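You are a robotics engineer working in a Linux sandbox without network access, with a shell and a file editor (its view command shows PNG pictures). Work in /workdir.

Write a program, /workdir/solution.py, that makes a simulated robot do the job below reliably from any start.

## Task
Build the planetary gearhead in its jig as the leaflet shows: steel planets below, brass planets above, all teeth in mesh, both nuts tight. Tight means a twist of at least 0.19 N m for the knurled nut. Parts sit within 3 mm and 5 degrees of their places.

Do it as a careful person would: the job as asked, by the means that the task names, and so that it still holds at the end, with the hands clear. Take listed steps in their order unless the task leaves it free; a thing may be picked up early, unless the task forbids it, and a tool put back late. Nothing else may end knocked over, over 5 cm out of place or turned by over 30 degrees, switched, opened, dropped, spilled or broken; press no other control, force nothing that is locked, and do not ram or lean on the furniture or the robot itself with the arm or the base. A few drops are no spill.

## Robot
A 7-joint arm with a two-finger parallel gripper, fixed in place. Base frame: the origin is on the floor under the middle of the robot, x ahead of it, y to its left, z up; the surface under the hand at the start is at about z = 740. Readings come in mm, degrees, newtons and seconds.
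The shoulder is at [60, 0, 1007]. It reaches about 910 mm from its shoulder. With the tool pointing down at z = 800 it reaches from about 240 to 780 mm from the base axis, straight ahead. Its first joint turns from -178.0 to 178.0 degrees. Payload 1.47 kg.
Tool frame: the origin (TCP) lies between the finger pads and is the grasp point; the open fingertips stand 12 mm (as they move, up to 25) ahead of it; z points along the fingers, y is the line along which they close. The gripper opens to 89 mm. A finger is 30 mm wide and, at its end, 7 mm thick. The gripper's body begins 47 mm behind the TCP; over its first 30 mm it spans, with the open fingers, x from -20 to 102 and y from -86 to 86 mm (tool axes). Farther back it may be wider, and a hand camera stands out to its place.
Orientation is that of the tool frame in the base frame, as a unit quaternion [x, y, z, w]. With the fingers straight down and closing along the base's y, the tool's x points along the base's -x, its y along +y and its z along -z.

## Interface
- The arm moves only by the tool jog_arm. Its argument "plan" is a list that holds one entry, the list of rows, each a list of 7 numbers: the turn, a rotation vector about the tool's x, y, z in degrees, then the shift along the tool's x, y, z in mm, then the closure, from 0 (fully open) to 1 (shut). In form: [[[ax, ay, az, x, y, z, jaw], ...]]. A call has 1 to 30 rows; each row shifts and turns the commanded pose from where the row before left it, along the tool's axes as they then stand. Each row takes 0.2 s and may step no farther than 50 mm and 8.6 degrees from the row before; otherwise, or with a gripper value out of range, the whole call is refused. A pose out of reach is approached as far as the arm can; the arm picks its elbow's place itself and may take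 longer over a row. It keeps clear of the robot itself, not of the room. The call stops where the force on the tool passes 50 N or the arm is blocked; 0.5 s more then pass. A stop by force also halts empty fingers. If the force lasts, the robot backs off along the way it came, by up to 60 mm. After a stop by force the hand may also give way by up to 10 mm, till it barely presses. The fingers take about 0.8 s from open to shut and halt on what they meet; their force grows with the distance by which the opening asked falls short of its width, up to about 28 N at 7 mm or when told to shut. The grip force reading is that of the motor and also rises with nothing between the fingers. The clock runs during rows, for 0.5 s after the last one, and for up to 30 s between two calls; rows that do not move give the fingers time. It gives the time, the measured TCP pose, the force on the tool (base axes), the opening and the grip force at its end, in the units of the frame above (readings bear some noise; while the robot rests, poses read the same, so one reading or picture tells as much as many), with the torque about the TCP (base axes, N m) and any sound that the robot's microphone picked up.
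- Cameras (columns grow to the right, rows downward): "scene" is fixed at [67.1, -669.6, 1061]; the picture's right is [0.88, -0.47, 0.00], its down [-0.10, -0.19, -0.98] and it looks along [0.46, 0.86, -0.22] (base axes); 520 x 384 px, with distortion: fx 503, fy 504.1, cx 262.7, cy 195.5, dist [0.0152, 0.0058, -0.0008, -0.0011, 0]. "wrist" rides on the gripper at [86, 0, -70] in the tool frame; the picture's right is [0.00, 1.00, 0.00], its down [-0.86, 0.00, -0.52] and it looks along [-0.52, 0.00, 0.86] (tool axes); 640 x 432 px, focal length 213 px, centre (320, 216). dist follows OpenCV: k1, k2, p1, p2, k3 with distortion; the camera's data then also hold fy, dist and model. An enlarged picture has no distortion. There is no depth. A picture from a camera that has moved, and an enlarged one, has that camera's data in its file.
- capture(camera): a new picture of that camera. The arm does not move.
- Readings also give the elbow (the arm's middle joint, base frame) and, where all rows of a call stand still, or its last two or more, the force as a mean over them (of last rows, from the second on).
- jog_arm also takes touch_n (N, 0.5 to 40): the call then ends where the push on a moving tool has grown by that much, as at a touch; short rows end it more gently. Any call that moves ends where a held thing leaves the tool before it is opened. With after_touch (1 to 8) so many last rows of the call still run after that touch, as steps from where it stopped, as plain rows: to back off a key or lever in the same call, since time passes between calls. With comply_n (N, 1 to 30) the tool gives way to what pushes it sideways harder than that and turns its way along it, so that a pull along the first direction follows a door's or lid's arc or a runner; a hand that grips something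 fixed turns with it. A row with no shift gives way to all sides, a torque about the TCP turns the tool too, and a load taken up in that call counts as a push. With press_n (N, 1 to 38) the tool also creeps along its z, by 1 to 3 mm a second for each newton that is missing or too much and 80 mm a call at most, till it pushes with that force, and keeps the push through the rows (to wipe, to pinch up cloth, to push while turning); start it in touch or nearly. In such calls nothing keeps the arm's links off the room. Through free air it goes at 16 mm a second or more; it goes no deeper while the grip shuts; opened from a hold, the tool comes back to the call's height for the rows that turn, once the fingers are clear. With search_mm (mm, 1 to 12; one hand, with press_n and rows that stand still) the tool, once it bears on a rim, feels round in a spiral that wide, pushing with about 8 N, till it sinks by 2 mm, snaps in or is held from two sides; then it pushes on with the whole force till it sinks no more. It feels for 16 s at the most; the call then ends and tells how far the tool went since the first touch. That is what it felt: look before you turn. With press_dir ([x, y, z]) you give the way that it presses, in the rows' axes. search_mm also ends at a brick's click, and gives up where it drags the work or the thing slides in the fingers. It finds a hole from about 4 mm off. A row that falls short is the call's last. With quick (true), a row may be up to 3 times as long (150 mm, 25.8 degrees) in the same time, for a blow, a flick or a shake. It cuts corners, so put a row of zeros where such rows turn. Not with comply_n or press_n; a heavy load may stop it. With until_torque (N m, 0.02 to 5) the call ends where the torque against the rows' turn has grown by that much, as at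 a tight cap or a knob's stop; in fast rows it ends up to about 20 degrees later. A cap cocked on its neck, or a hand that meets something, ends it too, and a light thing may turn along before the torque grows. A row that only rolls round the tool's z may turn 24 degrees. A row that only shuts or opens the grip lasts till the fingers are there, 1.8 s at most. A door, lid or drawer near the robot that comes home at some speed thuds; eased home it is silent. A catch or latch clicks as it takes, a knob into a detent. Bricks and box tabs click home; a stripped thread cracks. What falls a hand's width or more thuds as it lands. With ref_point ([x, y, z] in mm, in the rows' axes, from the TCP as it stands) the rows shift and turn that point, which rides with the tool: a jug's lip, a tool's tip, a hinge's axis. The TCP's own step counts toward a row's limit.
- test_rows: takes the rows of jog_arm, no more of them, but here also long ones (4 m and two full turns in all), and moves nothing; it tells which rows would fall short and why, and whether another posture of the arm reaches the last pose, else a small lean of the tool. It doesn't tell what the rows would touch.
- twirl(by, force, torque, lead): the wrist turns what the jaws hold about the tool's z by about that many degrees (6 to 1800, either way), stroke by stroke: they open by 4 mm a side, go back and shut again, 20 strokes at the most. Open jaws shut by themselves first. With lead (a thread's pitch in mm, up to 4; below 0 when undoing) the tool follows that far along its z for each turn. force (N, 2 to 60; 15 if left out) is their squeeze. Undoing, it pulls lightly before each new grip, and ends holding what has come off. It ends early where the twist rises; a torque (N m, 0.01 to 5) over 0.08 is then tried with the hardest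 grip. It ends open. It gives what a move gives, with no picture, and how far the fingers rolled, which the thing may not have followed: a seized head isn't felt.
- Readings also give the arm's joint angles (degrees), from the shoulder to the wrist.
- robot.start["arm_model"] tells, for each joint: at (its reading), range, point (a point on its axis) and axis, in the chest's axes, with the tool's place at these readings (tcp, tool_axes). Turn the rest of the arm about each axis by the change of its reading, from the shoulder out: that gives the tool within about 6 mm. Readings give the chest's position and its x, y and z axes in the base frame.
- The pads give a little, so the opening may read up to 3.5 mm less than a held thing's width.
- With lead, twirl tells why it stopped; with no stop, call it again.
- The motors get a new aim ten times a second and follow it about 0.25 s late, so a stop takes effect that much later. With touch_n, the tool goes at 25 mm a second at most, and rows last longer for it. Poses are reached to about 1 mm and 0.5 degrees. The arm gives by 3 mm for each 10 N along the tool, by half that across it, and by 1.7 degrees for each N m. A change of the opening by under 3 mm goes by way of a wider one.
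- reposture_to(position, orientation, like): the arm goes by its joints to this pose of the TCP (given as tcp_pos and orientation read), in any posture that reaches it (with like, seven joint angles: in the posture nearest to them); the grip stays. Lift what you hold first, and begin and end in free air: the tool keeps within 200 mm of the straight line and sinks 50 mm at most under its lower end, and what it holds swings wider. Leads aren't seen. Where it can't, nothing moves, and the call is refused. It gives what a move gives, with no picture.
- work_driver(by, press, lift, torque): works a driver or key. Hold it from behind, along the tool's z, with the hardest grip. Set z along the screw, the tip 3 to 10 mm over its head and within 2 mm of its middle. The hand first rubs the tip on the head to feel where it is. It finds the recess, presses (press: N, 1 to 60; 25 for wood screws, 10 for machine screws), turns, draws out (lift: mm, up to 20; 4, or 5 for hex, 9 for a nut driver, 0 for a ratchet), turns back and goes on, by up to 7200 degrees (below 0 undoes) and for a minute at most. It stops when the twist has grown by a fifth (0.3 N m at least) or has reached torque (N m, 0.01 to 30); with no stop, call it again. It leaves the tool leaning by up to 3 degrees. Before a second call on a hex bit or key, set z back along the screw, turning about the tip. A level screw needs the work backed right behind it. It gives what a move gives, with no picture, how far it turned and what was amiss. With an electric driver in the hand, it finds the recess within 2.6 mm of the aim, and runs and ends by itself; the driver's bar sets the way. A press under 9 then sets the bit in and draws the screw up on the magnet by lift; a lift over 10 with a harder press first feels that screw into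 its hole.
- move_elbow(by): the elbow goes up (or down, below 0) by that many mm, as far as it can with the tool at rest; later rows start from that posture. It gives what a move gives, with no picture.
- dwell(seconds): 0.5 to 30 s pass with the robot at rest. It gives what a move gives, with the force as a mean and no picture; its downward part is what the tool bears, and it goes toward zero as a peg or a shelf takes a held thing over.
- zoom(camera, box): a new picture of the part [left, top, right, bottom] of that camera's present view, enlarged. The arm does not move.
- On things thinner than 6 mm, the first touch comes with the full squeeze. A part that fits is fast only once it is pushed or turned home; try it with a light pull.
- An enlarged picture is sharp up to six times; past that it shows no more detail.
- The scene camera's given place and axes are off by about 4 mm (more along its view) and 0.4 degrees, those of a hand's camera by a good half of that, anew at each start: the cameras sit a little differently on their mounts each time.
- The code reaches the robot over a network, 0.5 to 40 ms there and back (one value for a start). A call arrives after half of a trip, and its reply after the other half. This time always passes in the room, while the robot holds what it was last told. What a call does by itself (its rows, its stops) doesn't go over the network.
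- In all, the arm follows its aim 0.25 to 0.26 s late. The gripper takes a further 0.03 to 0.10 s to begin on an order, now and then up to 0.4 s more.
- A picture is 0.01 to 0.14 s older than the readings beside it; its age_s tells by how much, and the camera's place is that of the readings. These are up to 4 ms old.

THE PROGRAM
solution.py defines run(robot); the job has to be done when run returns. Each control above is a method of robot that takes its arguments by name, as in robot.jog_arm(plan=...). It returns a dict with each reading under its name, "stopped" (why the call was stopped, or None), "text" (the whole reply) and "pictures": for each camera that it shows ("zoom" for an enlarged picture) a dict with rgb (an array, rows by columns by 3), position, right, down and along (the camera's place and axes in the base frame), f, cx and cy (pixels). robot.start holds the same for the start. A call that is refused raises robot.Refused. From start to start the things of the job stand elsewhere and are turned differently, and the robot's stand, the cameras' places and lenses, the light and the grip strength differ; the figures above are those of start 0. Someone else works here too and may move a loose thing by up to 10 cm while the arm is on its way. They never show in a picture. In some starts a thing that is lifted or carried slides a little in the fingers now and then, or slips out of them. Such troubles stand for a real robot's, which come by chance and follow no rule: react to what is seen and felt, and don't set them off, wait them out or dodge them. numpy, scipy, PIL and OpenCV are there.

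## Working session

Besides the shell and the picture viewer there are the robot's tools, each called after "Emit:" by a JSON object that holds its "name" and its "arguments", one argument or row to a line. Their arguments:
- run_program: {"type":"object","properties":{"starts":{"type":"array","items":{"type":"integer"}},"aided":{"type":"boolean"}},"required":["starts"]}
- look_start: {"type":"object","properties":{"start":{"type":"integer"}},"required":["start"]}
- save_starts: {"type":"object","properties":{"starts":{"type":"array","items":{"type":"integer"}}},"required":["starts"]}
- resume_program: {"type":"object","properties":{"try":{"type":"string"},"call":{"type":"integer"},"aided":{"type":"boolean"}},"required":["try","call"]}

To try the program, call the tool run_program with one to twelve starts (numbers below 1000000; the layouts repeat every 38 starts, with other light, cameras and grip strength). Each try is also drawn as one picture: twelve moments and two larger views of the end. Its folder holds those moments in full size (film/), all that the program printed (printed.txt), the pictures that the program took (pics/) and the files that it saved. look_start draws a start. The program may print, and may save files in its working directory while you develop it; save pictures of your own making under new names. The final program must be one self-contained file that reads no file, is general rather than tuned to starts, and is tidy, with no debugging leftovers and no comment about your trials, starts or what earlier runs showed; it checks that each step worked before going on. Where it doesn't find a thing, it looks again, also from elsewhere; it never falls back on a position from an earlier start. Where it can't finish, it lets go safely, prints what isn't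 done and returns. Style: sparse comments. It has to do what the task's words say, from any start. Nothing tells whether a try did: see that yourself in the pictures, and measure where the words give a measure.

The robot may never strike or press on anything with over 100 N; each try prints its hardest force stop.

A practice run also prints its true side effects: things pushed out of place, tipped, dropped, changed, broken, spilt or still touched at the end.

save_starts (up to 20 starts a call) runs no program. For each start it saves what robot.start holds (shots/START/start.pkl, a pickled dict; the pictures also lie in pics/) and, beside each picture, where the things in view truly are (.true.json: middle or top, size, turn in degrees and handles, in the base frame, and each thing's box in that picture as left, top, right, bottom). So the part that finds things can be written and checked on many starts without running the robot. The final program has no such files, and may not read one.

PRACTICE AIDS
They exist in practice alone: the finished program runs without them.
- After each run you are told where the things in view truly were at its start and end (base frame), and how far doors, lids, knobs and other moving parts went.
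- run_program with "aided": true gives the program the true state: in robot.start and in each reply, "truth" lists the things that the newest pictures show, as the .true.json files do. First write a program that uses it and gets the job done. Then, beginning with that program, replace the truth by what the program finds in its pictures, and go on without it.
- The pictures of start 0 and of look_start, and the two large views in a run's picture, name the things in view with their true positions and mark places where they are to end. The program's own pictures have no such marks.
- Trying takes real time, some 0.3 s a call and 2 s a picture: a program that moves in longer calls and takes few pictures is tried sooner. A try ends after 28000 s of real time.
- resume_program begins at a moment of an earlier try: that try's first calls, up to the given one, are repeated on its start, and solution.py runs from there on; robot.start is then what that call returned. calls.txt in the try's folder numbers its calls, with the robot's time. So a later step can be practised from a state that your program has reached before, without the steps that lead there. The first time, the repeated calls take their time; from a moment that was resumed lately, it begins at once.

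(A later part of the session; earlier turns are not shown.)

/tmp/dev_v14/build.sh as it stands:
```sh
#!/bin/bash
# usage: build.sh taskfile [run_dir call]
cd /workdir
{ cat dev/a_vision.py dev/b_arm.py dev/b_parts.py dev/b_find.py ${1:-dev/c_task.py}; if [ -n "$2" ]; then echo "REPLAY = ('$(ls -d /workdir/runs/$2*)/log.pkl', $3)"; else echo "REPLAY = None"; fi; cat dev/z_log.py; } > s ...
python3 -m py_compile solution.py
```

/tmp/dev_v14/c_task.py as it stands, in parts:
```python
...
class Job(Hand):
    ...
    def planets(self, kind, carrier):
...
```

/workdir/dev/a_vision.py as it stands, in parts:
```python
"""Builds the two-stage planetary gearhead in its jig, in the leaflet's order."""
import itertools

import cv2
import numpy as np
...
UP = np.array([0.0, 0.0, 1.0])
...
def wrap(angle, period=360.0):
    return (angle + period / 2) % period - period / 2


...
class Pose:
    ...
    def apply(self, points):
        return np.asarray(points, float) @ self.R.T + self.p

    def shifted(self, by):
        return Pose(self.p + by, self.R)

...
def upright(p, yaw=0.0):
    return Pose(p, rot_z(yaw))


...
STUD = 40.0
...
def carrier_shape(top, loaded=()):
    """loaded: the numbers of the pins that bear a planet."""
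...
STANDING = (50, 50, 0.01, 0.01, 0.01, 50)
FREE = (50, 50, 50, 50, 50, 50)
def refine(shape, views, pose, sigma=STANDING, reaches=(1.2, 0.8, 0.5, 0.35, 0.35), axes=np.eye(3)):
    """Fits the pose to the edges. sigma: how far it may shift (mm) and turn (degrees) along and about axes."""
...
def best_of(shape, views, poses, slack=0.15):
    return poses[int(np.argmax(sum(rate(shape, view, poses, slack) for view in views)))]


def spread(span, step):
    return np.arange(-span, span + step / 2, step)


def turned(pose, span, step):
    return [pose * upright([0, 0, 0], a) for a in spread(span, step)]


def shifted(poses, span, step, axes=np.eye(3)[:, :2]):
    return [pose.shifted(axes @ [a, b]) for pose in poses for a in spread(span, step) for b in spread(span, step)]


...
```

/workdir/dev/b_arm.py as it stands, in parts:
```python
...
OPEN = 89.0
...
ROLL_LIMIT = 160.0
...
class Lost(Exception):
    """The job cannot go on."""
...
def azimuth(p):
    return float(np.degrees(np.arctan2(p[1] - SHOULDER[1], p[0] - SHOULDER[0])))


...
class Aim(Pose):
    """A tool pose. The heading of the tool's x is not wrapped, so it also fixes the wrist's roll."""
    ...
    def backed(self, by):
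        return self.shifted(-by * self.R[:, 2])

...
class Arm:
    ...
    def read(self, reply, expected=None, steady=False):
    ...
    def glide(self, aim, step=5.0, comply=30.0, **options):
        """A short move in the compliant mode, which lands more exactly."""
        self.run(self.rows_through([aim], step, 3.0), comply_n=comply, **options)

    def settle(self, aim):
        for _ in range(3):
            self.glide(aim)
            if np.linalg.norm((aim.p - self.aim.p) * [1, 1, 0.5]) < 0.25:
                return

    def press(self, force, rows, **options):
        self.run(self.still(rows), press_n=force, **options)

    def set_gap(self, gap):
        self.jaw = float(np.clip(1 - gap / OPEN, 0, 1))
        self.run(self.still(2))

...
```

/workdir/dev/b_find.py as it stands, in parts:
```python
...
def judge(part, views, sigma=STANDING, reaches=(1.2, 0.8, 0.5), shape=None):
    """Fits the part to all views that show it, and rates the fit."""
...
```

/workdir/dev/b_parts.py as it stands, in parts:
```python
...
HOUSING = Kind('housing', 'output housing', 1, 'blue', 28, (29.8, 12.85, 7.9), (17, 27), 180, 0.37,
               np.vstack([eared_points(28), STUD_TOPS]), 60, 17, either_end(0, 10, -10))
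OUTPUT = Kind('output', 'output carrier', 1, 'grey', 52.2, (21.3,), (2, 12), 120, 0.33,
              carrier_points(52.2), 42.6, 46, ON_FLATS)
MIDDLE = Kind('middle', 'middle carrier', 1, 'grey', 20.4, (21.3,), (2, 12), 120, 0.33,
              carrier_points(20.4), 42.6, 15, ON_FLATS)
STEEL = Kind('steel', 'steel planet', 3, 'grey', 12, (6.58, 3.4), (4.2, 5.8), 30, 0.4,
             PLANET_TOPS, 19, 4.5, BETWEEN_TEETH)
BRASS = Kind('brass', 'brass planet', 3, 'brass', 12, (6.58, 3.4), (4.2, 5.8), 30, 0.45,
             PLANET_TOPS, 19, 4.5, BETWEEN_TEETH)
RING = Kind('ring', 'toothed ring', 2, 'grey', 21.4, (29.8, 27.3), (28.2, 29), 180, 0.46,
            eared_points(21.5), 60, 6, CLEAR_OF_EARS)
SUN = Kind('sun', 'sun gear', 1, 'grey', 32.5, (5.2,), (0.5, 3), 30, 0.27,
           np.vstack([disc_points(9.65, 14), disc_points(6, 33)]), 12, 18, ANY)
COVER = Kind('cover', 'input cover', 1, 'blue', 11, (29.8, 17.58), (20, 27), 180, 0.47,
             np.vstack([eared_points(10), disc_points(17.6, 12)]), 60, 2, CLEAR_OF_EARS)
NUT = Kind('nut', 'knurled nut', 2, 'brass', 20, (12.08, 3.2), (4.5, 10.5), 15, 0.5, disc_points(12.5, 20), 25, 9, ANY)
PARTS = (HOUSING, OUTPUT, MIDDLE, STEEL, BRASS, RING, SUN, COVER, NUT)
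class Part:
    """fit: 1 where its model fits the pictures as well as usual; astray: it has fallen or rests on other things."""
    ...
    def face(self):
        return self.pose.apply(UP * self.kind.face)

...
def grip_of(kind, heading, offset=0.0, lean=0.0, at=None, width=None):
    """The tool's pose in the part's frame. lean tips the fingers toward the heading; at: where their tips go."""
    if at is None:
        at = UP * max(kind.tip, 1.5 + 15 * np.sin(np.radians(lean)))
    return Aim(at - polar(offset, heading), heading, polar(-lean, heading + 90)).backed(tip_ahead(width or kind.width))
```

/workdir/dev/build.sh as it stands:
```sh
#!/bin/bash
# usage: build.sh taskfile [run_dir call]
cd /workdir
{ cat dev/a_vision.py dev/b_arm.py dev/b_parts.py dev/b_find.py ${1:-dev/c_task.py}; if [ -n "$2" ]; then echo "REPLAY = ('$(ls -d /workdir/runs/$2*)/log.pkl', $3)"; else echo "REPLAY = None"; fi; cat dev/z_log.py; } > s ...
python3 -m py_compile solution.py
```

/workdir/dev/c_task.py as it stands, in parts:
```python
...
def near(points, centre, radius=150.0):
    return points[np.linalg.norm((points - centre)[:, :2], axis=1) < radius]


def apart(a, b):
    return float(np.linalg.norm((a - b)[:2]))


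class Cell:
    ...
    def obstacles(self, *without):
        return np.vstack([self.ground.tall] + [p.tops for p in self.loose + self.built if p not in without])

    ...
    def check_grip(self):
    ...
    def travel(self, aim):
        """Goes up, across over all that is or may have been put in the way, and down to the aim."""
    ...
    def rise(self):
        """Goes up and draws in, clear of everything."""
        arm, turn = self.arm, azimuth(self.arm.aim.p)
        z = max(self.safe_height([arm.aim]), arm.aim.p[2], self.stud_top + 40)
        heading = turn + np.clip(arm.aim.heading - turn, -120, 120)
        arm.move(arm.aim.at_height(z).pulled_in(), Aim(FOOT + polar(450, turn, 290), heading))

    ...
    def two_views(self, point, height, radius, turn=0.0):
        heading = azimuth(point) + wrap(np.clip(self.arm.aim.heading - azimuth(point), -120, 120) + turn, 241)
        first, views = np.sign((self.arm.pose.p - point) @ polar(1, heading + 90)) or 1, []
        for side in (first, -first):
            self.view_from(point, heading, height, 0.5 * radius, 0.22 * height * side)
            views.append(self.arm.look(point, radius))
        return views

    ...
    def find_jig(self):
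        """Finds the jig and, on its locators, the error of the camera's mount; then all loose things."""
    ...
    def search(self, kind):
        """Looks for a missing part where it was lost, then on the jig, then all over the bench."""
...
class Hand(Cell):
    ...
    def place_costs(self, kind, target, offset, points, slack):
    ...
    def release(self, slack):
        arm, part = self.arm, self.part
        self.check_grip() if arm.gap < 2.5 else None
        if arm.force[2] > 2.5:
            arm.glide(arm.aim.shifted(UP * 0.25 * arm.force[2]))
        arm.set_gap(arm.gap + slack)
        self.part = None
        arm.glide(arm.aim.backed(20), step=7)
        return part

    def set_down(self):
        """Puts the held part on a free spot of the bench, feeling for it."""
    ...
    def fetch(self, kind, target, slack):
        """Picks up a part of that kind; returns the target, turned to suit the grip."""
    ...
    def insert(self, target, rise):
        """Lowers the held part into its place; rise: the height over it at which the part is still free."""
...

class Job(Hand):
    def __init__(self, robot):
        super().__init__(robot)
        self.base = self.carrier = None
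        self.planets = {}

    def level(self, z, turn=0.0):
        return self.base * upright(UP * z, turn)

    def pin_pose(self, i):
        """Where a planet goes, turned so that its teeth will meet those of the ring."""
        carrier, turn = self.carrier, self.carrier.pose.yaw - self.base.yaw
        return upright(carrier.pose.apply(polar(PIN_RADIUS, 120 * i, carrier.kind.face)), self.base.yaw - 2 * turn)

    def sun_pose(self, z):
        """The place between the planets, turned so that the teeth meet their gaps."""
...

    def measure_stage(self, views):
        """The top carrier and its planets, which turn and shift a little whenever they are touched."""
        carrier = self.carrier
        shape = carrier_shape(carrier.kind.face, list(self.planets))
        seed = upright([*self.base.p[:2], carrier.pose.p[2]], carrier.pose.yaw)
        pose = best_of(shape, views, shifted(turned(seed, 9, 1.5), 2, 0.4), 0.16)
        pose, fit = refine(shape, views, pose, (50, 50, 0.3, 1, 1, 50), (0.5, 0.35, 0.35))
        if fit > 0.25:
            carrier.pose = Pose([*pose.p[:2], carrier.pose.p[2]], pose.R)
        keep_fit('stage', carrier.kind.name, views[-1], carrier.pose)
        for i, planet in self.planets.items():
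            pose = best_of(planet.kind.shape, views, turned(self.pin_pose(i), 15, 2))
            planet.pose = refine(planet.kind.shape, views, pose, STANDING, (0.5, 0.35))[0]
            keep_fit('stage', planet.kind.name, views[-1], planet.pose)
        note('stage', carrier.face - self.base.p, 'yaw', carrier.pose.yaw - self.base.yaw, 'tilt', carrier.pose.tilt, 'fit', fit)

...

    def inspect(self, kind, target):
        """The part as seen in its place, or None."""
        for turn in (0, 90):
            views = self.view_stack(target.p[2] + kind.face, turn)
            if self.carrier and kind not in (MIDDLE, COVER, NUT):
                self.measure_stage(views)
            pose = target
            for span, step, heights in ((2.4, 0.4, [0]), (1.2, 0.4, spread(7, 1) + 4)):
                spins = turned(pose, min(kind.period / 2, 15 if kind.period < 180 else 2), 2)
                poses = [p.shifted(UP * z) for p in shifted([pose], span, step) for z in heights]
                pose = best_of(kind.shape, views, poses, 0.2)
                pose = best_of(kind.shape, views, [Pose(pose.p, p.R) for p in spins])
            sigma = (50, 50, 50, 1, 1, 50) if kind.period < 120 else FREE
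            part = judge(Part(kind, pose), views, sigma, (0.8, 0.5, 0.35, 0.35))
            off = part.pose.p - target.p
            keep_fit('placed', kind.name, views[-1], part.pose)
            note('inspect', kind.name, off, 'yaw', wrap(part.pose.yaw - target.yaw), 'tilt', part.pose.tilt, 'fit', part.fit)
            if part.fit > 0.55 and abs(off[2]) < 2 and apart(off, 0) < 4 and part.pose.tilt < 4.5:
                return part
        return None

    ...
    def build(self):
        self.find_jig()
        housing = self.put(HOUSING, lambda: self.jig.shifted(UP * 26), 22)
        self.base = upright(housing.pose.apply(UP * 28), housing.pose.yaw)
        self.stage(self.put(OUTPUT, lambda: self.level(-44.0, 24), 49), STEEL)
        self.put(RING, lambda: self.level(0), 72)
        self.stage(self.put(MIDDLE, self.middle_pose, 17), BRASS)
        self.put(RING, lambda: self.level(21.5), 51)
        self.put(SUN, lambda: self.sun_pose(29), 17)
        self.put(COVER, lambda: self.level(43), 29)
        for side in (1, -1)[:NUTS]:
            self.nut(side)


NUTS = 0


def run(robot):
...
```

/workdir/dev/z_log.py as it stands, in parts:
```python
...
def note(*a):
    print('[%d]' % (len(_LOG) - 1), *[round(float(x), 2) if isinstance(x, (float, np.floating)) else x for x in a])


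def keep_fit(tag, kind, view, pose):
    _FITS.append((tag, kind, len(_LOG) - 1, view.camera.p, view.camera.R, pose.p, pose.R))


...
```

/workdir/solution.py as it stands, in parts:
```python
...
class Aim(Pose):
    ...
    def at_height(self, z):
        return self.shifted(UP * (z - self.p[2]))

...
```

```bash
cd /workdir && python3 - <<'E'
import re
p='dev/c_task.py'
s=open(p).read()
s=s.replace("""        self.check_grip() if arm.gap < 2.5 else None
        if arm.force[2] > 2.5:""","""        if arm.gap < 2.5:
            self.check_grip()
        if arm.force[2] > 2.5:""")
a=s.index("    def measure_stage(self, views):")
s=s[:a]+'''    def measure_stage(self, views, *pins):
        """The top carrier and its planets, which turn and shift a little whenever they are touched."""
        carrier = self.carrier
        shape = carrier_shape(carrier.kind.face, [*self.planets, *pins])
        seed = upright([*self.base.p[:2], carrier.pose.p[2]], carrier.pose.yaw)
        pose = best_of(shape, views, shifted(turned(seed, 9, 1.5), 2, 0.4), 0.16)
        pose, fit = refine(shape, views, pose, (50, 50, 0.3, 1, 1, 50), (0.5, 0.35, 0.35))
        if fit > 0.25:
            carrier.pose = Pose([*pose.p[:2], carrier.pose.p[2]], pose.R)
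        keep_fit('stage', carrier.kind.name, views[-1], carrier.pose)
        for i, planet in self.planets.items():
            pose = best_of(planet.kind.shape, views, turned(self.pin_pose(i), 15, 2))
            planet.pose = refine(planet.kind.shape, views, pose, STANDING, (0.5, 0.35))[0]
            keep_fit('stage', planet.kind.name, views[-1], planet.pose)
        note('stage', carrier.face - self.base.p, 'yaw', carrier.pose.yaw - self.base.yaw, 'tilt', carrier.pose.tilt, 'fit', fit)

    def view_stack(self, z, turn=0.0):
        return self.two_views(np.r_[self.jig.p[:2], z], 175, 50 + 6 * (z > self.stud_top), turn)

    def inspect(self, kind, target, highest=2.0):
        """The part as seen in its place, or None."""
        for turn in (0, 90):
            views = self.view_stack(target.p[2] + kind.face, turn)
            if kind in (STEEL, BRASS):
                self.measure_stage(views, min(range(3), key=lambda i: apart(self.pin_pose(i).p, target.p)))
            elif kind is RING:
                self.measure_stage(views)
            pose = target
            for span, step, heights in ((2.4, 0.4, [0]), (1.2, 0.4, spread(7, 1) + 4)):
                spins = turned(pose, min(kind.period / 2, 15 if kind.period < 180 else 2), 2)
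                poses = [p.shifted(UP * z) for p in shifted([pose], span, step) for z in heights]
                pose = best_of(kind.shape, views, poses, 0.2)
                pose = best_of(kind.shape, views, [Pose(pose.p, p.R) for p in spins])
            sigma = (50, 50, 50, 1, 1, 50) if kind.period < 120 else FREE
            part = judge(Part(kind, pose), views, sigma, (0.8, 0.5, 0.35, 0.35))
            off = part.pose.p - target.p
            keep_fit('placed', kind.name, views[-1], part.pose)
            note('inspect', kind.name, off, 'yaw', wrap(part.pose.yaw - target.yaw), 'tilt', part.pose.tilt, 'fit', part.fit)
            if part.fit > 0.55 and -3.5 < off[2] < highest and apart(off, 0) < 4 and part.pose.tilt < 4.5:
                return part
        return None

    def recover(self):
        """Frees the hand after a mishap."""
        for _ in range(3):
            try:
                return self.set_down() if self.part else None
            except Trouble as trouble:
                note('TROUBLE', trouble)
        self.lost = self.release(8) if self.part else self.lost

    def put(self, kind, place, rise, slack=6):
        """Fetches a part and puts it where place() says."""
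        for attempt in range(6):
            try:
                if attempt and self.carrier and kind not in (COVER, NUT) and not self.lost:
                    self.measure_stage(self.view_stack(self.carrier.face[2] + 12, 90))
                target = self.fetch(kind, place(), slack)
                self.insert(target, rise)
                if kind is NUT:
                    self.screw(target)
                    target = target.shifted(-UP * THREAD)
                self.lost = self.release(slack)
                self.built.append(self.lost)
                try:
                    part = self.inspect(kind, target, THREAD + 3 if kind is NUT else 2.0)
                finally:
                    self.built.pop()
                if part:
                    self.lost = None
                    self.built.append(part)
                    return part
                note('TROUBLE not seen in place')
            except Trouble as trouble:
                note('TROUBLE', trouble)
                self.robot.capture(camera='scene')
                self.recover()
        raise Lost(f'the {kind.label} is not in its place')

    def stage(self, carrier, kind):
        """Puts three planets on the carrier, in the order that leaves the fingers most room."""
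        def cost(order):
            total, points = 0.0, near(self.obstacles(), carrier.face, 130)
            for i in order:
                target = self.pin_pose(i)
                total += min(min(self.place_costs(kind, target, d, points, 4).values()) for d in (0, 3, -3, 6, -6))
                points = np.vstack([points, target.apply(kind.tops)])
            return total

        self.carrier, self.planets = carrier, {}
        for i in min(itertools.permutations(range(3)), key=cost):
            self.planets[i] = self.put(kind, lambda: self.pin_pose(i), 16, 4)

    def nut_seat(self, side):
        return self.base * upright([side * STUD, 0, 53.3])

    def around(self, nut):
        """The hand upright about a nut, turned about as it is."""
        turn = azimuth(nut.p)
        heading = turn + np.clip(self.arm.aim.heading - turn, -ROLL_LIMIT, ROLL_LIMIT)
        return Aim(nut.p + grip_of(NUT, 0).p, heading)

    def twirl(self, by):
        arm = self.arm
        arm.read(self.robot.twirl(by=by, force=15, torque=0.28, lead=float(np.sign(by))))
        arm.jaw = 1.0 if arm.gap < NUT.width + 3 else 1 - arm.gap / OPEN
        note('twirl', arm.pose.p - self.base.p, arm.gap, arm.reply['text'].split('chest axes')[1].split('\\n')[1:])
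        return arm.reply['fingers rolled']

    def screw(self, nut):
        """Turns the nut between the fingers down till it stops; returns the twist that was reached."""
        arm, rolled = self.arm, 0.0
        if self.part:
            arm.press(5, 6, comply_n=1)
        for _ in range(6):
            rolled += abs(self.twirl(1800))
            slip = re.search(r'about ([\\d.]+) N m', arm.stopped)
            if arm.stopped:
                return float(slip[1]) if slip else 0.28 * ('torque asked' in arm.stopped)
            aim = self.around(nut).shifted(-UP * min(rolled / 360, THREAD))
            if np.linalg.norm(aim.p - arm.pose.p) > 1.5:
                arm.settle(aim)
        return 0.0

    def tighten(self, side, nut):
        """Makes sure that the nut is down on the cover and tight; one that has jammed high is first backed off."""
        arm, seat = self.arm, self.nut_seat(side)
        for _ in range(4):
            high = nut.pose.p[2] > seat.p[2] + 2
            arm.jaw = 1 - (NUT.width + 10) / OPEN
            aim = self.around(nut.pose if high else seat)
            self.travel(aim.backed(25))
            arm.settle(aim.backed(15))
            arm.glide(aim, touch_n=5)
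            if high:
                self.twirl(-400)
                if arm.jaw == 1.0:
                    arm.press(5, 10, comply_n=1)
            twist = self.screw(seat.shifted(UP * THREAD * high))
            arm.set_gap(NUT.width + 12)
            arm.glide(arm.aim.backed(20), step=7)
            if twist >= TIGHT and not high:
                return
            nut = self.inspect(NUT, seat, THREAD + 3) or nut
        raise Lost('a nut is not tight')

    def build(self):
        self.find_jig()
        housing = self.put(HOUSING, lambda: self.jig.shifted(UP * 26), 22)
        self.base = upright(housing.pose.apply(UP * 28), housing.pose.yaw)
        self.stage(self.put(OUTPUT, lambda: self.level(-44.0, 24), 49), STEEL)
        self.put(RING, lambda: self.level(0), 72)
        self.stage(self.put(MIDDLE, self.middle_pose, 17), BRASS)
        self.put(RING, lambda: self.level(21.5), 51)
        self.put(SUN, lambda: self.sun_pose(29), 17)
        self.put(COVER, lambda: self.level(43), 29)
        nuts = {side: self.put(NUT, lambda: self.nut_seat(side).shifted(UP * THREAD), 14, 0) for side in (1, -1)[:NUTS]}
        for side, nut in nuts.items():
            self.tighten(side, nut)


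NUTS = 2


def run(robot):
    job = Job(robot)
    try:
        job.build()
    except (Trouble, Lost, robot.Refused) as trouble:
        job.recover()
        left = [k.label for k in PARTS if sum(p.kind is k for p in job.built) < k.count]
        print(f'Not finished: {trouble}. Not built in: {", ".join(left) or "nothing"}. The nuts are not tight.')
    job.rise()


'''
s=s.replace("class Job(Hand):","THREAD = 5.3\nTIGHT = 0.205\n\n\nclass Job(Hand):")
open(p,'w').write(s)
p='dev/a_vision.py'
s=open(p).read()
s=s.replace("import itertools\n","import itertools\nimport re\n")
open(p,'w').write(s)
E
grep -n "def release" -A 14 dev/c_task.py
```

```text
362:    def release(self, slack):
363-        arm, part = self.arm, self.part
364-        if arm.gap < 2.5:
365-            self.check_grip()
366-        if arm.force[2] > 2.5:
367-            arm.glide(arm.aim.shifted(UP * 0.25 * arm.force[2]))
368-        arm.set_gap(arm.gap + slack)
369-        self.part = None
370-        arm.glide(arm.aim.backed(20), step=7)
371-        return part
372-
373-    def set_down(self):
374-        """Puts the held part on a free spot of the bench, feeling for it."""
375-        arm, part = self.arm, self.part
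376-        self.hold.width = arm.gap
```

```bash
cd /workdir && python3 - <<'E'
p='dev/c_task.py'
s=open(p).read()
old=s[s.index("                if kind is NUT:\n                    self.screw(target)"):s.index("                note('TROUBLE not seen in place')")]
new='''                screwed = kind is NUT and self.screw(target)
                self.lost = self.release(slack)
                self.built.append(self.lost)
                try:
                    part = Part(kind, target) if screwed else self.inspect(kind, target)
                finally:
                    self.built.pop()
                if part:
                    self.lost = None
                    self.built.append(part)
                    return part
'''
s=s.replace(old,new)
s=s.replace('''    def inspect(self, kind, target, highest=2.0):
        """The part as seen in its place, or None."""
''','''    def inspect(self, kind, target):
        """The part as seen in its place, or None; a nut counts anywhere on its thread."""
        lowest, highest = (-THREAD - 3.5, 3.0) if kind is NUT else (-3.5, 2.0)
''')
s=s.replace("for span, step, heights in ((2.4, 0.4, [0]), (1.2, 0.4, spread(7, 1) + 4)):","for span, step, heights in ((2.4, 0.4, [0]), (1.2, 0.4, np.arange(lowest + 0.5, 12))):")
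s=s.replace("and -3.5 < off[2] < highest and","and lowest < off[2] < highest and")
s=s.replace("lowest, highest = (-THREAD","low, high = (-THREAD").replace("np.arange(lowest + 0.5, 12)","np.arange(low + 0.5, 12)").replace("and lowest < off[2] < highest and","and low < off[2] < high and")
old=s[s.index("    def nut_seat(self, side):"):s.index("    def around(self, nut):")]
s=s.replace(old,'''    def thread_top(self, side):
        return self.base * upright([side * STUD, 0, 53.3 + THREAD])

''')
old=s[s.index("    def tighten(self, side, nut):"):s.index("    def build(self):")]
s=s.replace(old,'''    def tighten(self, side):
        """Makes sure that the nut is down on the cover and tight; one that has jammed high is first backed off."""
        arm, top = self.arm, self.thread_top(side)
        for _ in range(4):
            nut = self.inspect(NUT, top)
            high = nut is not None and nut.pose.p[2] > top.p[2] - THREAD + 2
            place = top if high else top.shifted(-UP * THREAD)
            arm.jaw = 1 - (NUT.width + 10) / OPEN
            self.travel(self.around(place).backed(25))
            arm.settle(self.around(place).backed(15))
            arm.glide(self.around(place), touch_n=5)
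            if high:
                self.twirl(-400)
                if arm.jaw == 1.0:
                    arm.press(5, 10, comply_n=1)
            twist = self.screw(place)
            arm.set_gap(NUT.width + 12)
            arm.glide(arm.aim.backed(20), step=7)
            if twist >= TIGHT and not high:
                return
        raise Lost('a nut is not tight')

''')
s=s.replace("aim = self.around(nut).shifted(-UP * min(rolled / 360, THREAD))","aim = self.around(nut).at_height(max(nut.p[2] - rolled / 360, self.base.p[2] + 53.3) + grip_of(NUT, 0).p[2])")
old=s[s.index("        nuts = {side: self.put(NUT"):s.index("NUTS = 2")]
s=s.replace(old,'''        for side in (1, -1)[:NUTS]:
            self.put(NUT, lambda: self.thread_top(side), 14, 0)
        for side in (1, -1)[:NUTS]:
            self.tighten(side)


''')
open(p,'w').write(s)
E
sed -n '/def inspect/,/def recover/p' dev/c_task.py; dev/build.sh && cat > /tmp/undef.py <<'E'
import ast,builtins,sys,symtable
src=open('/workdir/solution.py').read()
top=symtable.symtable(src,'s','exec')
names={s.get_name() for s in top.get_symbols() if s.is_assigned() or s.is_imported() or s.is_namespace()}|set(dir(builtins))
def walk(t):
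    for s in t.get_symbols():
        if s.is_global() and s.is_referenced() and s.get_name() not in names: print('undefined',s.get_name(),'in',t.get_name())
    for c in t.get_children(): walk(c)
walk(top)
tree=ast.parse(src)
attrs={n.attr for n in ast.walk(tree) if isinstance(n,ast.Attribute) and isinstance(n.ctx,ast.Store)}|{n.name for n in ast.walk(tree) if isinstance(n,ast.FunctionDef)}
for n in ast.walk(tree):
    if isinstance(n,ast.Attribute) and isinstance(n.value,ast.Name) and n.value.id in('self','arm','job') and n.attr not in attrs: print('attr?',n.value.id,n.attr,n.lineno)
used={n.id for n in ast.walk(tree) if isinstance(n,ast.Name) and isinstance(n.ctx,ast.Load)}|{n.attr for n in ast.walk(tree) if isinstance(n,ast.Attribute)}
for n in ast.walk(tree):
    if isinstance(n,(ast.FunctionDef,ast.ClassDef)) and n.name not in used and not n.name.startswith('__'): print('unused',n.name)
for n in tree.body:
    if isinstance(n,ast.Assign):
        for t in n.targets:
            if isinstance(t,ast.Name) and t.id not in used: print('unused',t.id)
E
python3 /tmp/undef.py; cp /tmp/undef.py dev/undef.py
```

```text
    def inspect(self, kind, target):
        """The part as seen in its place, or None; a nut counts anywhere on its thread."""
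        low, high = (-THREAD - 3.5, 3.0) if kind is NUT else (-3.5, 2.0)
        for turn in (0, 90):
            views = self.view_stack(target.p[2] + kind.face, turn)
            if kind in (STEEL, BRASS):
                self.measure_stage(views, min(range(3), key=lambda i: apart(self.pin_pose(i).p, target.p)))
            elif kind is RING:
                self.measure_stage(views)
            pose = target
            for span, step, heights in ((2.4, 0.4, [0]), (1.2, 0.4, np.arange(low + 0.5, 12))):
                spins = turned(pose, min(kind.period / 2, 15 if kind.period < 180 else 2), 2)
                poses = [p.shifted(UP * z) for p in shifted([pose], span, step) for z in heights]
                pose = best_of(kind.shape, views, poses, 0.2)
                pose = best_of(kind.shape, views, [Pose(pose.p, p.R) for p in spins])
            sigma = (50, 50, 50, 1, 1, 50) if kind.period < 120 else FREE
            part = judge(Part(kind, pose), views, sigma, (0.8, 0.5, 0.35, 0.35))
            off = part.pose.p - target.p
            keep_fit('placed', kind.name, views[-1], part.pose)
            note('inspect', kind.name, off, 'yaw', wrap(part.pose.yaw - target.yaw), 'tilt', part.pose.tilt, 'fit', part.fit)
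            if part.fit > 0.55 and low < off[2] < high and apart(off, 0) < 4 and part.pose.tilt < 4.5:
                return part
        return None

    def recover(self):
```

Emit:
{"name": "run_program", "arguments": {
  "starts": [3,8,5,6],
  "aided": true
}}

```text
start 3: the program ran to its end; ended at 556 s after 253 calls; force stops 0; side effects: none; picture: runs/015_start3/film.png
truly, at the start (base frame, mm): output housing middle [417.0, 40.0, 788.0], turned -151.0 degrees; output carrier middle [513.0, 404.0, 772.0], turned -102.0 degrees; middle carrier middle [586.0, 474.0, 756.0], turned -136.0 degrees; sun gear middle [667.0, 382.0, 756.0], turned 58.0 degrees; steel planet gear middle [390.0, -100.0, 746.0], turned 78.0 degrees; steel planet gear middle [534.0, -178.0, 746.0], turned 32.0 degrees; steel planet gear middle [628.0, 227.0, 746.0], turned -31.0 degrees; toothed ring middle [681.0, 73.0, 751.0], turned -94.0 degrees; brass planet gear middle [572.0, 12.0, 746.0], turned 137.0 degrees; brass planet gear middle [354.0, -167.0, 746.0], turned 104.0 degrees; brass planet gear middle [582.0, -26.0, 746.0], turned 89.0 degrees; toothed ring middle [683.0, -256.0, 751.0], turned -1.0 degrees; input cover middle [720.0, 259.0, 746.0], turned -70.0 degrees; knurled nut middle [626.0, -87.0, 750.0], turned -85.0 degrees; knurled nut middle [743.0, -34.0, 750.0], turned 115.0 degrees
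truly, at the end (base frame, mm): output housing middle [540.0, 100.0, 813.0], turned -90.0 degrees; output carrier middle [523.0, 397.0, 768.0], turned -100.0 degrees; middle carrier middle [586.0, 474.0, 756.0], turned -136.0 degrees; sun gear middle [667.0, 382.0, 756.0], turned 58.0 degrees; steel planet gear middle [390.0, -100.0, 746.0], turned 78.0 degrees; steel planet gear middle [534.0, -178.0, 746.0], turned 32.0 degrees; steel planet gear middle [628.0, 227.0, 746.0], turned -31.0 degrees; toothed ring middle [681.0, 73.0, 751.0], turned -94.0 degrees; brass planet gear middle [572.0, 12.0, 746.0], turned 137.0 degrees; brass planet gear middle [354.0, -167.0, 746.0], turned 104.0 degrees; brass planet gear middle [582.0, -26.0, 746.0], turned 89.0 degrees; toothed ring middle [683.0, -256.0, 751.0], turned -1.0 degrees; input cover middle [720.0, 259.0, 746.0], turned -70.0 degrees; knurled nut middle [626.0, -87.0, 750.0], turned -85.0 degrees; knurled nut middle [743.0, -34.0, 750.0], turned 115.0 degrees
  0.92] [-0.5   0.17  0.  ]
[56] insert housing 0.11 [ 0.02 -0.18  0.11] [ 0.1 -0.8 -1.9] : the force on the tool changed b
[60] unwound [12.7, -5.2, -1.2, 112.1, -0.1, 73.1, -78.5]
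[64] inspect housing [0.44 0.01 0.02] yaw -0.16 tilt 0.09 fit 1.31
[68] stock 15 [] out 1.12
[68] plan output 0.38 0.0 37.5 0 240.0
[70] before output [513.25 402.44 740.19] [-0.47 -0.48 -0.  ] 0.05 fit 1.26
[73] gripped [ 0.55 -0.25  0.17] 42.4 [-0.43 -0.14  0.18]
[74] hold output [-0.65  0.46  0.  ] 1.25
[77] TROUBLE the output carrier slipped out of the fingers
[82] stock 14 ['output'] ste 1.24 sta 1.00
[86] stock 14 ['output'] bra 1.11 bra 1.03
[108] stock 14 ['output', 'sun'] sta 1.03 bra 1.01 ste 0.97 bra 0.93 ste 1.16 nut 0.99 cov 0.96 rin 0.90 sun 0.89 ste 0.85 rin 0.83 nut 0.79 mid 0.75 bra 0.72
[110] unwound [-39.8, -5.8, -1.4, 113.1, -0.2, 72.6, 93.9]
[114] stock 14 ['output'] bra 0.92 ste 0.72 rin 0.95
[136] stock 9 ['output', 'middle', 'steel', 'brass', 'ring', 'sun', 'cover', 'nut'] bra 0.96 sta 0.86 bra 0.84 ste 1.14 ste 0.70 rin 0.65 nut 0.83 ste 0.61 nut 0.57
[138] unwound [-44.5, -5.7, -0.8, 113.0, 0.0, 72.6, -0.3]
[142] unwound [11.6, -5.6, 0.4, 112.8, 0.0, 72.7, 57.1]
[144] stock 9 ['output', 'middle', 'brass', 'ring', 'sun', 'cover'] ste 0.89
[166] stock 14 ['output'] bra 1.01 sta 1.02 rin 1.00 ste 0.90 bra 0.97 ste 1.32 nut 1.11 mid 0.96 nut 0.94 rin 0.92 cov 0.89 ste 0.85 sun 0.78 bra 0.70
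[168] unwound [-46.1, -5.7, -2.6, 112.7, -0.4, 72.9, -93.7]
[172] stock 14 ['output'] bra 1.07 bra 1.09
[194] stock 14 ['output'] bra 0.99 bra 0.99 ste 0.98 sta 1.02 rin 0.98 ste 1.26 nut 1.01 cov 0.96 mid 0.95 sun 0.92 ste 0.90 rin 0.86 nut 0.78 bra 0.67
[196] unwound [-39.4, -6.2, -1.7, 113.1, -0.4, 73.0, 94.2]
[200] stock 14 ['output'] bra 0.88 rin 0.95 ste 0.84
[222] stock 9 ['output', 'middle', 'steel', 'brass', 'ring', 'sun', 'cover', 'nut'] bra 1.00 bra 0.88 sta 0.85 ste 0.73 rin 0.66 ste 1.12 nut 0.81 ste 0.63 nut 0.55
[224] unwound [-44.4, -5.4, -0.4, 112.4, 0.1, 73.0, 0.1]
[228] unwound [2.8, -5.6, 8.4, 112.8, 1.0, 72.7, 55.8]
[230] stock 9 ['output', 'middle', 'brass', 'ring', 'sun', 'cover'] ste 0.87
[252] stock 14 ['output'] bra 1.02 bra 1.01 rin 0.99 sta 1.04 ste 0.89 ste 1.29 nut 1.12 rin 0.95 nut 0.94 cov 0.89 ste 0.88 mid 0.84 sun 0.72 bra 0.69
Not finished: no output carrier was found. Not built in: output carrier, middle carrier, steel planet, brass planet, toothed ring, sun gear, input cover, knurled nut. The nuts are not tight.
real 1038 s, cpu 486

start 8: the program ran to its end; ended at 1725 s after 537 calls; force stops 0; side effects: none; picture: runs/015_start8/film.png
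truly, at the start (base frame, mm): output housing middle [591.0, 447.0, 788.0], turned 150.0 degrees; output carrier middle [436.0, -27.0, 772.0], turned 51.0 degrees; middle carrier middle [452.0, 178.0, 767.0], turned -149.0 degrees; sun gear middle [361.0, 366.0, 756.0], turned 61.0 degrees; steel planet gear middle [597.0, -73.0, 746.0], turned 30.0 degrees; steel planet gear middle [350.0, -52.0, 746.0], turned 72.0 degrees; steel planet gear middle [446.0, 133.0, 746.0], turned 70.0 degrees; toothed ring middle [668.0, 129.0, 751.0], turned 53.0 degrees; brass planet gear middle [586.0, -118.0, 746.0], turned 73.0 degrees; brass planet gear middle [636.0, -13.0, 746.0], turned 55.0 degrees; brass planet gear middle [631.0, -170.0, 746.0], turned 113.0 degrees; toothed ring middle [703.0, -63.0, 751.0], turned 87.0 degrees; input cover middle [708.0, 314.0, 746.0], turned 153.0 degrees; knurled nut middle [389.0, -229.0, 750.0], turned -40.0 degrees; knurled nut middle [768.0, -177.0, 750.0], turned -78.0 degrees; carrier stand middle [438.0, 254.0, 752.0], turned -114.0 degrees
truly, at the end (base frame, mm): output housing middle [540.0, 50.0, 813.0], turned -91.0 degrees; sun gear middle [540.0, 50.0, 840.0], turned 30.0 degrees; toothed ring middle [540.0, 50.0, 805.0], turned -91.0 degrees; toothed ring middle [540.0, 50.0, 826.0], turned 89.0 degrees; input cover middle [540.0, 50.0, 843.0], turned -91.0 degrees; knurled nut middle [540.0, 90.0, 857.0], turned -34.0 degrees; knurled nut middle [540.0, 10.0, 857.0], turned -120.0 degrees; carrier stand middle [438.0, 254.0, 752.0], turned -114.0 degrees; leaflet middle [907.0, 43.0, 873.0], turned -93.0 degrees
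 too hard, or the strokes slip, at about 0.24 N m']
[449] stock 2 [] nut 0.97
[449] plan nut inf inf 0 0 0
[449] make room nut 0.08 0.0 [-0. -8.  0.] 25
[451] before nut [ 767.46 -178.59  740.32] [-1.   -0.24 -0.  ] 13.58 fit 0.94
[456] gripped [-0.25 -0.19 -0.29] 24.7 [0.02 0.16 0.16]
[457] hold nut [-0.17  0.7   0.  ] 0.98
[461] set down -0.01 [ 658.87 -160.47  740.32]
[467] stock 2 [] nut 0.95
[467] plan nut 0.01 0.0 15 0 255
[469] before nut [ 659.93 -159.79  740.32] [-0.49 -0.36  0.  ] 1.97 fit 0.93
[473] gripped [-0.05  0.37 -0.33] 24.7 [ 0.04  0.12 -0.25]
[474] hold nut [-0.55  0.38  0.  ] 1.09
[477] hand nut [ 0.03 -0.03  0.  ] [0.11 0.09 0.01] crisp 0.99 gap 24.7
[478] above [0.04 0.05 0.58] [-0.41 -0.11  0.  ]
[479] insert nut 6.57 [-0.26  0.36  6.57] [-0.3  0.  -0.7]  the force on the tool changed by
[480] press {'comply_n': 1} -0.03 [-1.12  0.16 -0.03] [-1.39  0.01  3.32] 
[481] hand nut [-0.24 -0.07  0.  ] [-0.03  0.03  0.01] crisp 0.97 gap 24.7
[483] twirl [ -0.41 -39.1   88.97] 37.9 ['fingers rolled: 1050.0', 'strokes: 7']
[484] twirl [ -0.91 -39.5   87.37] 37.9 ['fingers rolled: 900.0', 'strokes: 6']
[485] twirl [ -0.61 -40.7   87.17] 37.9 ['fingers rolled: 419.0', 'strokes: 7']
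[486] twirl [ -0.41 -40.4   87.57] 37.9 ['fingers rolled: 493.0', 'strokes: 10', 'stopped: it turns too hard, or the strokes slip, at about 0.26 N m']
[492] inspect nut [ 0.22 -0.31 -5.1 ] yaw -5.3 tilt 0.69 fit 0.79
[496] twirl [-0.21 39.7  86.67] 37.9 ['fingers rolled: 870.0', 'strokes: 6']
[497] twirl [-1.01 40.2  86.47] 37.9 ['fingers rolled: 389.0', 'strokes: 5', 'stopped: it turns too hard, or the strokes slip, at about 0.22 N m']
[503] inspect nut [-0.16  0.05 -3.89] yaw 9.99 tilt 0.41 fit 0.82
[508] twirl [ -0.41 -41.1   87.47] 37.8 ['fingers rolled: 765.0', 'strokes: 9']
[509] twirl [ -0.41 -39.8   87.77] 37.8 ['fingers rolled: 606.0', 'strokes: 10']
[510] twirl [ -0.71 -39.9   87.57] 37.8 ['fingers rolled: 930.0', 'strokes: 6']
[511] twirl [ -1.71 -39.6   87.87] 37.8 ['fingers rolled: 482.0', 'strokes: 7']
[514] twirl [ -1.51 -39.8   87.27] 37.8 ['fingers rolled: 960.0', 'strokes: 6']
[517] twirl [ -1.31 -39.5   88.37] 37.8 ['fingers rolled: 866.0', 'strokes: 7']
[525] inspect nut [-1.2  0.8 -4.3] yaw -7.0 tilt 0.0 fit 0.0
[529] inspect nut [-0.62  0.82 -4.87] yaw -6.76 tilt 0.2 fit 0.81
[534] twirl [ -1.01 -39.9   87.38] 37.2 ['fingers rolled: 323.0', 'strokes: 7', 'stopped: it turns too hard, or the strokes slip, at about 0.23 N m']
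real 4227 s, cpu 154

start 5: the program ran to its end; ended at 1136 s after 483 calls; force stops 0; side effects: none; picture: runs/015_start5/film.png
truly, at the start (base frame, mm): output housing middle [650.0, 202.0, 788.0], turned 171.0 degrees; output carrier middle [421.0, 327.0, 772.0], turned 133.0 degrees; middle carrier middle [596.0, 72.0, 756.0], turned -7.0 degrees; sun gear middle [394.0, 85.0, 756.0], turned 151.0 degrees; steel planet gear middle [448.0, -136.0, 746.0], turned 99.0 degrees; steel planet gear middle [401.0, -92.0, 746.0], turned -39.0 degrees; steel planet gear middle [285.0, -189.0, 746.0], turned 119.0 degrees; toothed ring middle [554.0, -466.0, 751.0], turned -23.0 degrees; brass planet gear middle [612.0, 118.0, 746.0], turned 172.0 degrees; brass planet gear middle [430.0, -429.0, 746.0], turned -35.0 degrees; brass planet gear middle [389.0, -418.0, 746.0], turned -149.0 degrees; toothed ring middle [751.0, -312.0, 751.0], turned -8.0 degrees; input cover middle [505.0, -219.0, 746.0], turned 42.0 degrees; knurled nut middle [394.0, -45.0, 750.0], turned 86.0 degrees; knurled nut middle [628.0, -242.0, 750.0], turned 41.0 degrees; carrier stand middle [515.0, 145.0, 752.0], turned -90.0 degrees
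truly, at the end (base frame, mm): output housing middle [540.0, -50.0, 813.0], turned 89.0 degrees; sun gear middle [540.0, -51.0, 840.0], turned 138.0 degrees; toothed ring middle [540.0, -50.0, 826.0], turned -91.0 degrees; toothed ring middle [540.0, -50.0, 805.0], turned -91.0 degrees; input cover middle [540.0, -51.0, 843.0], turned -91.0 degrees; knurled nut middle [540.0, -90.0, 857.0], turned 92.0 degrees; knurled nut middle [540.0, -10.0, 857.0], turned 21.0 degrees; carrier stand middle [515.0, 145.0, 752.0], turned -90.0 degrees; leaflet middle [897.0, 38.0, 873.0], turned -86.0 degrees
: 1} 6.98 [-0.88  0.68  6.98] [-0.51 -0.04  0.61] 
[405] press {'comply_n': 1} -0.32 [-0.49  0.35 -0.32] [-0.4  -0.18  3.24] 
[406] hand cover [0.02 0.03 0.01] [0.09 0.33 0.2 ] crisp 0.96 gap 60.2
[413] inspect cover [-0.59 -0.13  0.19] yaw 0.24 tilt 0.19 fit 0.95
[417] stock 3 [] nut 0.91
[417] plan nut 0.02 0.01 300 0 -225
[419] before nut [393.03 -43.88 740.22] [-0.38  0.37 -0.  ] -0.71 fit 1.06
[422] gripped [0.23 0.52 0.11] 24.8 [0.3  0.07 0.22]
[423] hold nut [-0.28 -0.33  0.  ] 1.07
[426] hand nut [ 0.03 -0.01  0.  ] [0.05 0.08 0.01] crisp 0.98 gap 24.8
[427] above [-0.18 -0.5   0.  ] [-0.17  0.27  0.  ]
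[428] insert nut 6.8 [-0.59  0.03  6.8 ] [-1.4  0.1  0.5]  the force on the tool changed by
[429] press {'comply_n': 1} 0.2 [-1.89  0.31  0.2 ] [-1.1   0.42  3.3 ] 
[430] hand nut [ 0.09 -0.02  0.  ] [-0.04  0.09  0.01] crisp 0.96 gap 24.8
[432] twirl [ -0.53 -40.09  90.29] 37.8 ['fingers rolled: 1050.0', 'strokes: 7']
[433] twirl [ -0.63 -39.79  86.89] 37.8 ['fingers rolled: 900.0', 'strokes: 6']
[434] twirl [ -0.13 -40.79  85.89] 37.9 ['fingers rolled: 235.0', 'strokes: 4', 'stopped: it turns too hard, or the strokes slip, at about 0.26 N m']
[440] stock 2 [] nut 0.95
[440] plan nut 0.01 0.0 315 0 -225
[442] before nut [ 626.45 -241.25  740.22] [-0.58  0.22  0.  ] 7.49 fit 0.96
[447] gripped [0.02 0.07 0.62] 24.6 [0.09 0.51 0.5 ]
[448] hold nut [-0.02  0.13  0.  ] 1.07
[451] hand nut [-0.11  0.02  1.34] [-0.06 -0.04  0.01] crisp 1.01 gap 24.6
[452] above [0.58 0.13 0.06] [-0.03  0.14  0.  ]
[453] insert nut 6.96 [0.87 0.02 6.96] [-0.6 -0.5 -0.6]  the force on the tool changed by
[454] press {'comply_n': 1} -0.04 [-0.73  0.04 -0.04] [-1.63 -0.11  3.37] 
[455] hand nut [-0.03 -0.   -0.  ] [-0.04 -0.03  0.01] crisp 0.96 gap 24.6
[457] twirl [ 0.17 40.6  92.69] 38.0 ['fingers rolled: 1060.0', 'strokes: 7']
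[459] twirl [-0.33 40.5  86.69] 38.0 ['fingers rolled: 900.0', 'strokes: 6']
[460] twirl [ 0.77 40.9  85.99] 38.0 ['fingers rolled: 209.0', 'strokes: 4', 'stopped: the twist at the wrist rose to the torque asked for']
[466] inspect nut [-0.79  0.16 -5.97] yaw 6.59 tilt 0.37 fit 0.79
[470] twirl [ -0.93 -40.4   87.09] 38.0 ['fingers rolled: 212.0', 'strokes: 4', 'stopped: the twist at the wrist rose to the torque asked for']
[476] inspect nut [-0.89 -0.7  -4.81] yaw 4.86 tilt 0.75 fit 0.75
[480] twirl [-0.03 39.8  86.59] 38.0 ['fingers rolled: 514.0', 'strokes: 10', 'stopped: the twist at the wrist rose to the torque asked for']
real 2342 s, cpu 129

start 6: the program ran to its end; ended at 1265 s after 747 calls; force stops 0; side effects: none; picture: runs/015_start6/film.png
truly, at the start (base frame, mm): output housing middle [712.0, 275.0, 788.0], turned -103.0 degrees; output carrier middle [538.0, 445.0, 772.0], turned -13.0 degrees; middle carrier middle [639.0, -8.0, 756.0], turned 62.0 degrees; sun gear middle [590.0, 404.0, 756.0], turned 81.0 degrees; steel planet gear middle [715.0, -19.0, 746.0], turned 82.0 degrees; steel planet gear middle [554.0, -99.0, 746.0], turned -148.0 degrees; steel planet gear middle [860.0, -23.0, 746.0], turned -13.0 degrees; toothed ring middle [410.0, -108.0, 751.0], turned -14.0 degrees; brass planet gear middle [562.0, -43.0, 746.0], turned 21.0 degrees; brass planet gear middle [759.0, -218.0, 746.0], turned -1.0 degrees; brass planet gear middle [442.0, 64.0, 746.0], turned 163.0 degrees; toothed ring middle [733.0, -135.0, 751.0], turned 3.0 degrees; input cover middle [483.0, 181.0, 746.0], turned 147.0 degrees; knurled nut middle [515.0, -269.0, 750.0], turned 91.0 degrees; knurled nut middle [778.0, 167.0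, 750.0], turned -148.0 degrees
truly, at the end (base frame, mm): output housing middle [563.0, 106.0, 770.0], turned -13.0 degrees; sun gear middle [557.0, 81.0, 770.0], turned 166.0 degrees; toothed ring middle [561.0, 94.0, 770.0], turned 167.0 degrees; toothed ring middle [566.0, 115.0, 771.0], turned -13.0 degrees; input cover middle [556.0, 78.0, 770.0], turned -13.0 degrees; knurled nut middle [519.0, 72.0, 752.0], turned 167.0 degrees; knurled nut middle [659.0, -65.0, 753.0], turned -77.0 degrees
25
[494] before nut [ 518.49 -271.5   753.09] [1.59 0.25 0.  ] -3.7 fit 0.11
[494] TROUBLE the knurled nut is no longer where it was
[499] stock 3 [] nut 1.01* nut 0.68
[499] plan nut 3.11 3.1 60 0 225
[499] make room nut 1.39 195.0 [ 0. -0.  0.] 25
[501] before nut [ 521.15 -273.78  753.09] [ 2.49 -1.38 -0.  ] 29.2 fit 0.16
[501] TROUBLE the knurled nut is no longer where it was
[506] stock 2 ['nut'] nut 0.96*
[506] plan nut 0.01 0.0 315 0 -30
[508] before nut [ 515.08 -269.7   740.83] [-0.18 -0.14 -0.  ] -32.65 fit 0.92
[513] gripped [-0.42 -0.38  0.22] 24.7 [-0.51  0.23  0.86]
[514] hold nut [0.08 0.62 0.  ] 1.06
[517] hand nut [ 0.04 -0.02  0.  ] [0.1  0.14 0.01] crisp 1.04 gap 24.7
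[518] above [-0.11  0.47 -0.25] [-0.31  0.31  0.  ]
[519] insert nut 0.35 [-0.15 -0.5   0.35] [ 0.1 -0.1  1.1]  the force on the tool changed by
[521] twirl [ 0.26 39.39 90.75] 38.1 ['fingers rolled: 1060.0', 'strokes: 7']
[522] twirl [ 0.56 39.49 88.15] 38.1 ['fingers rolled: 920.0', 'strokes: 6']
[523] twirl [ 0.06 40.29 87.85] 38.1 ['fingers rolled: 209.0', 'strokes: 4', 'stopped: it turns too hard, or the strokes slip, at about 0.20 N m']
[529] stock 1 ['nut'] sta 1.02
[551] stock 1 ['nut'] sta 0.68
[553] unwound [-45.5, -5.4, 0.5, 112.8, 0.0, 72.5, 0.0]
[557] stock 2 ['nut'] sta 1.01 nut 1.08*
[561] unwound [16.4, -5.5, 1.6, 112.8, 0.3, 72.7, -7.2]
[563] stock 2 ['stand'] nut 0.94* sta 0.63
[563] plan nut 2.7 2.69 330 0 -45
[563] make room nut 2.69 330.0 [0. 0. 0.] 25
[565] before nut [639.59 139.98 846.97] [-0.55 -0.48 -0.  ] 1.6 fit 0.92
[570] gripped [-0.44 -0.05 -0.8 ] 24.7 [-0.15  0.02  0.05]
[571] hold nut [-0.46  0.19 -0.  ] 1.1
[575] TROUBLE the knurled nut slipped out of the fingers
[580] stock 1 ['nut'] sta 0.79
[584] stock 1 ['nut'] sta 0.82
[606] stock 1 ['nut'] sta 1.20
[608] unwound [-46.0, -5.4, -2.5, 112.7, -0.4, 72.7, -93.4]
[612] stock 1 ['nut'] 
[634] stock 1 ['nut'] sta 1.09
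[636] unwound [-38.2, -5.8, -2.6, 112.8, -0.4, 72.9, 94.4]
[640] stock 1 ['nut'] sta 0.93
[662] stock 1 ['nut'] sta 0.69
[664] unwound [-44.8, -5.5, 0.0, 112.8, 0.0, 72.7, 0.0]
[668] stock 1 ['nut'] sta 1.05
[690] stock 1 ['nut'] sta 1.20
[692] unwound [-47.0, -5.7, -1.6, 113.0, -0.1, 72.5, -93.4]
[696] stock 1 ['nut'] 
[718] stock 1 ['nut'] sta 1.05
[720] unwound [-38.7, -5.5, -2.4, 112.7, 0.0, 72.9, 94.1]
[724] stock 1 ['nut'] sta 0.95
[746] stock 1 ['nut'] sta 0.69
Not finished: no knurled nut was found. Not built in: knurled nut. The nuts are not tight.
real 2260 s, cpu 352
```

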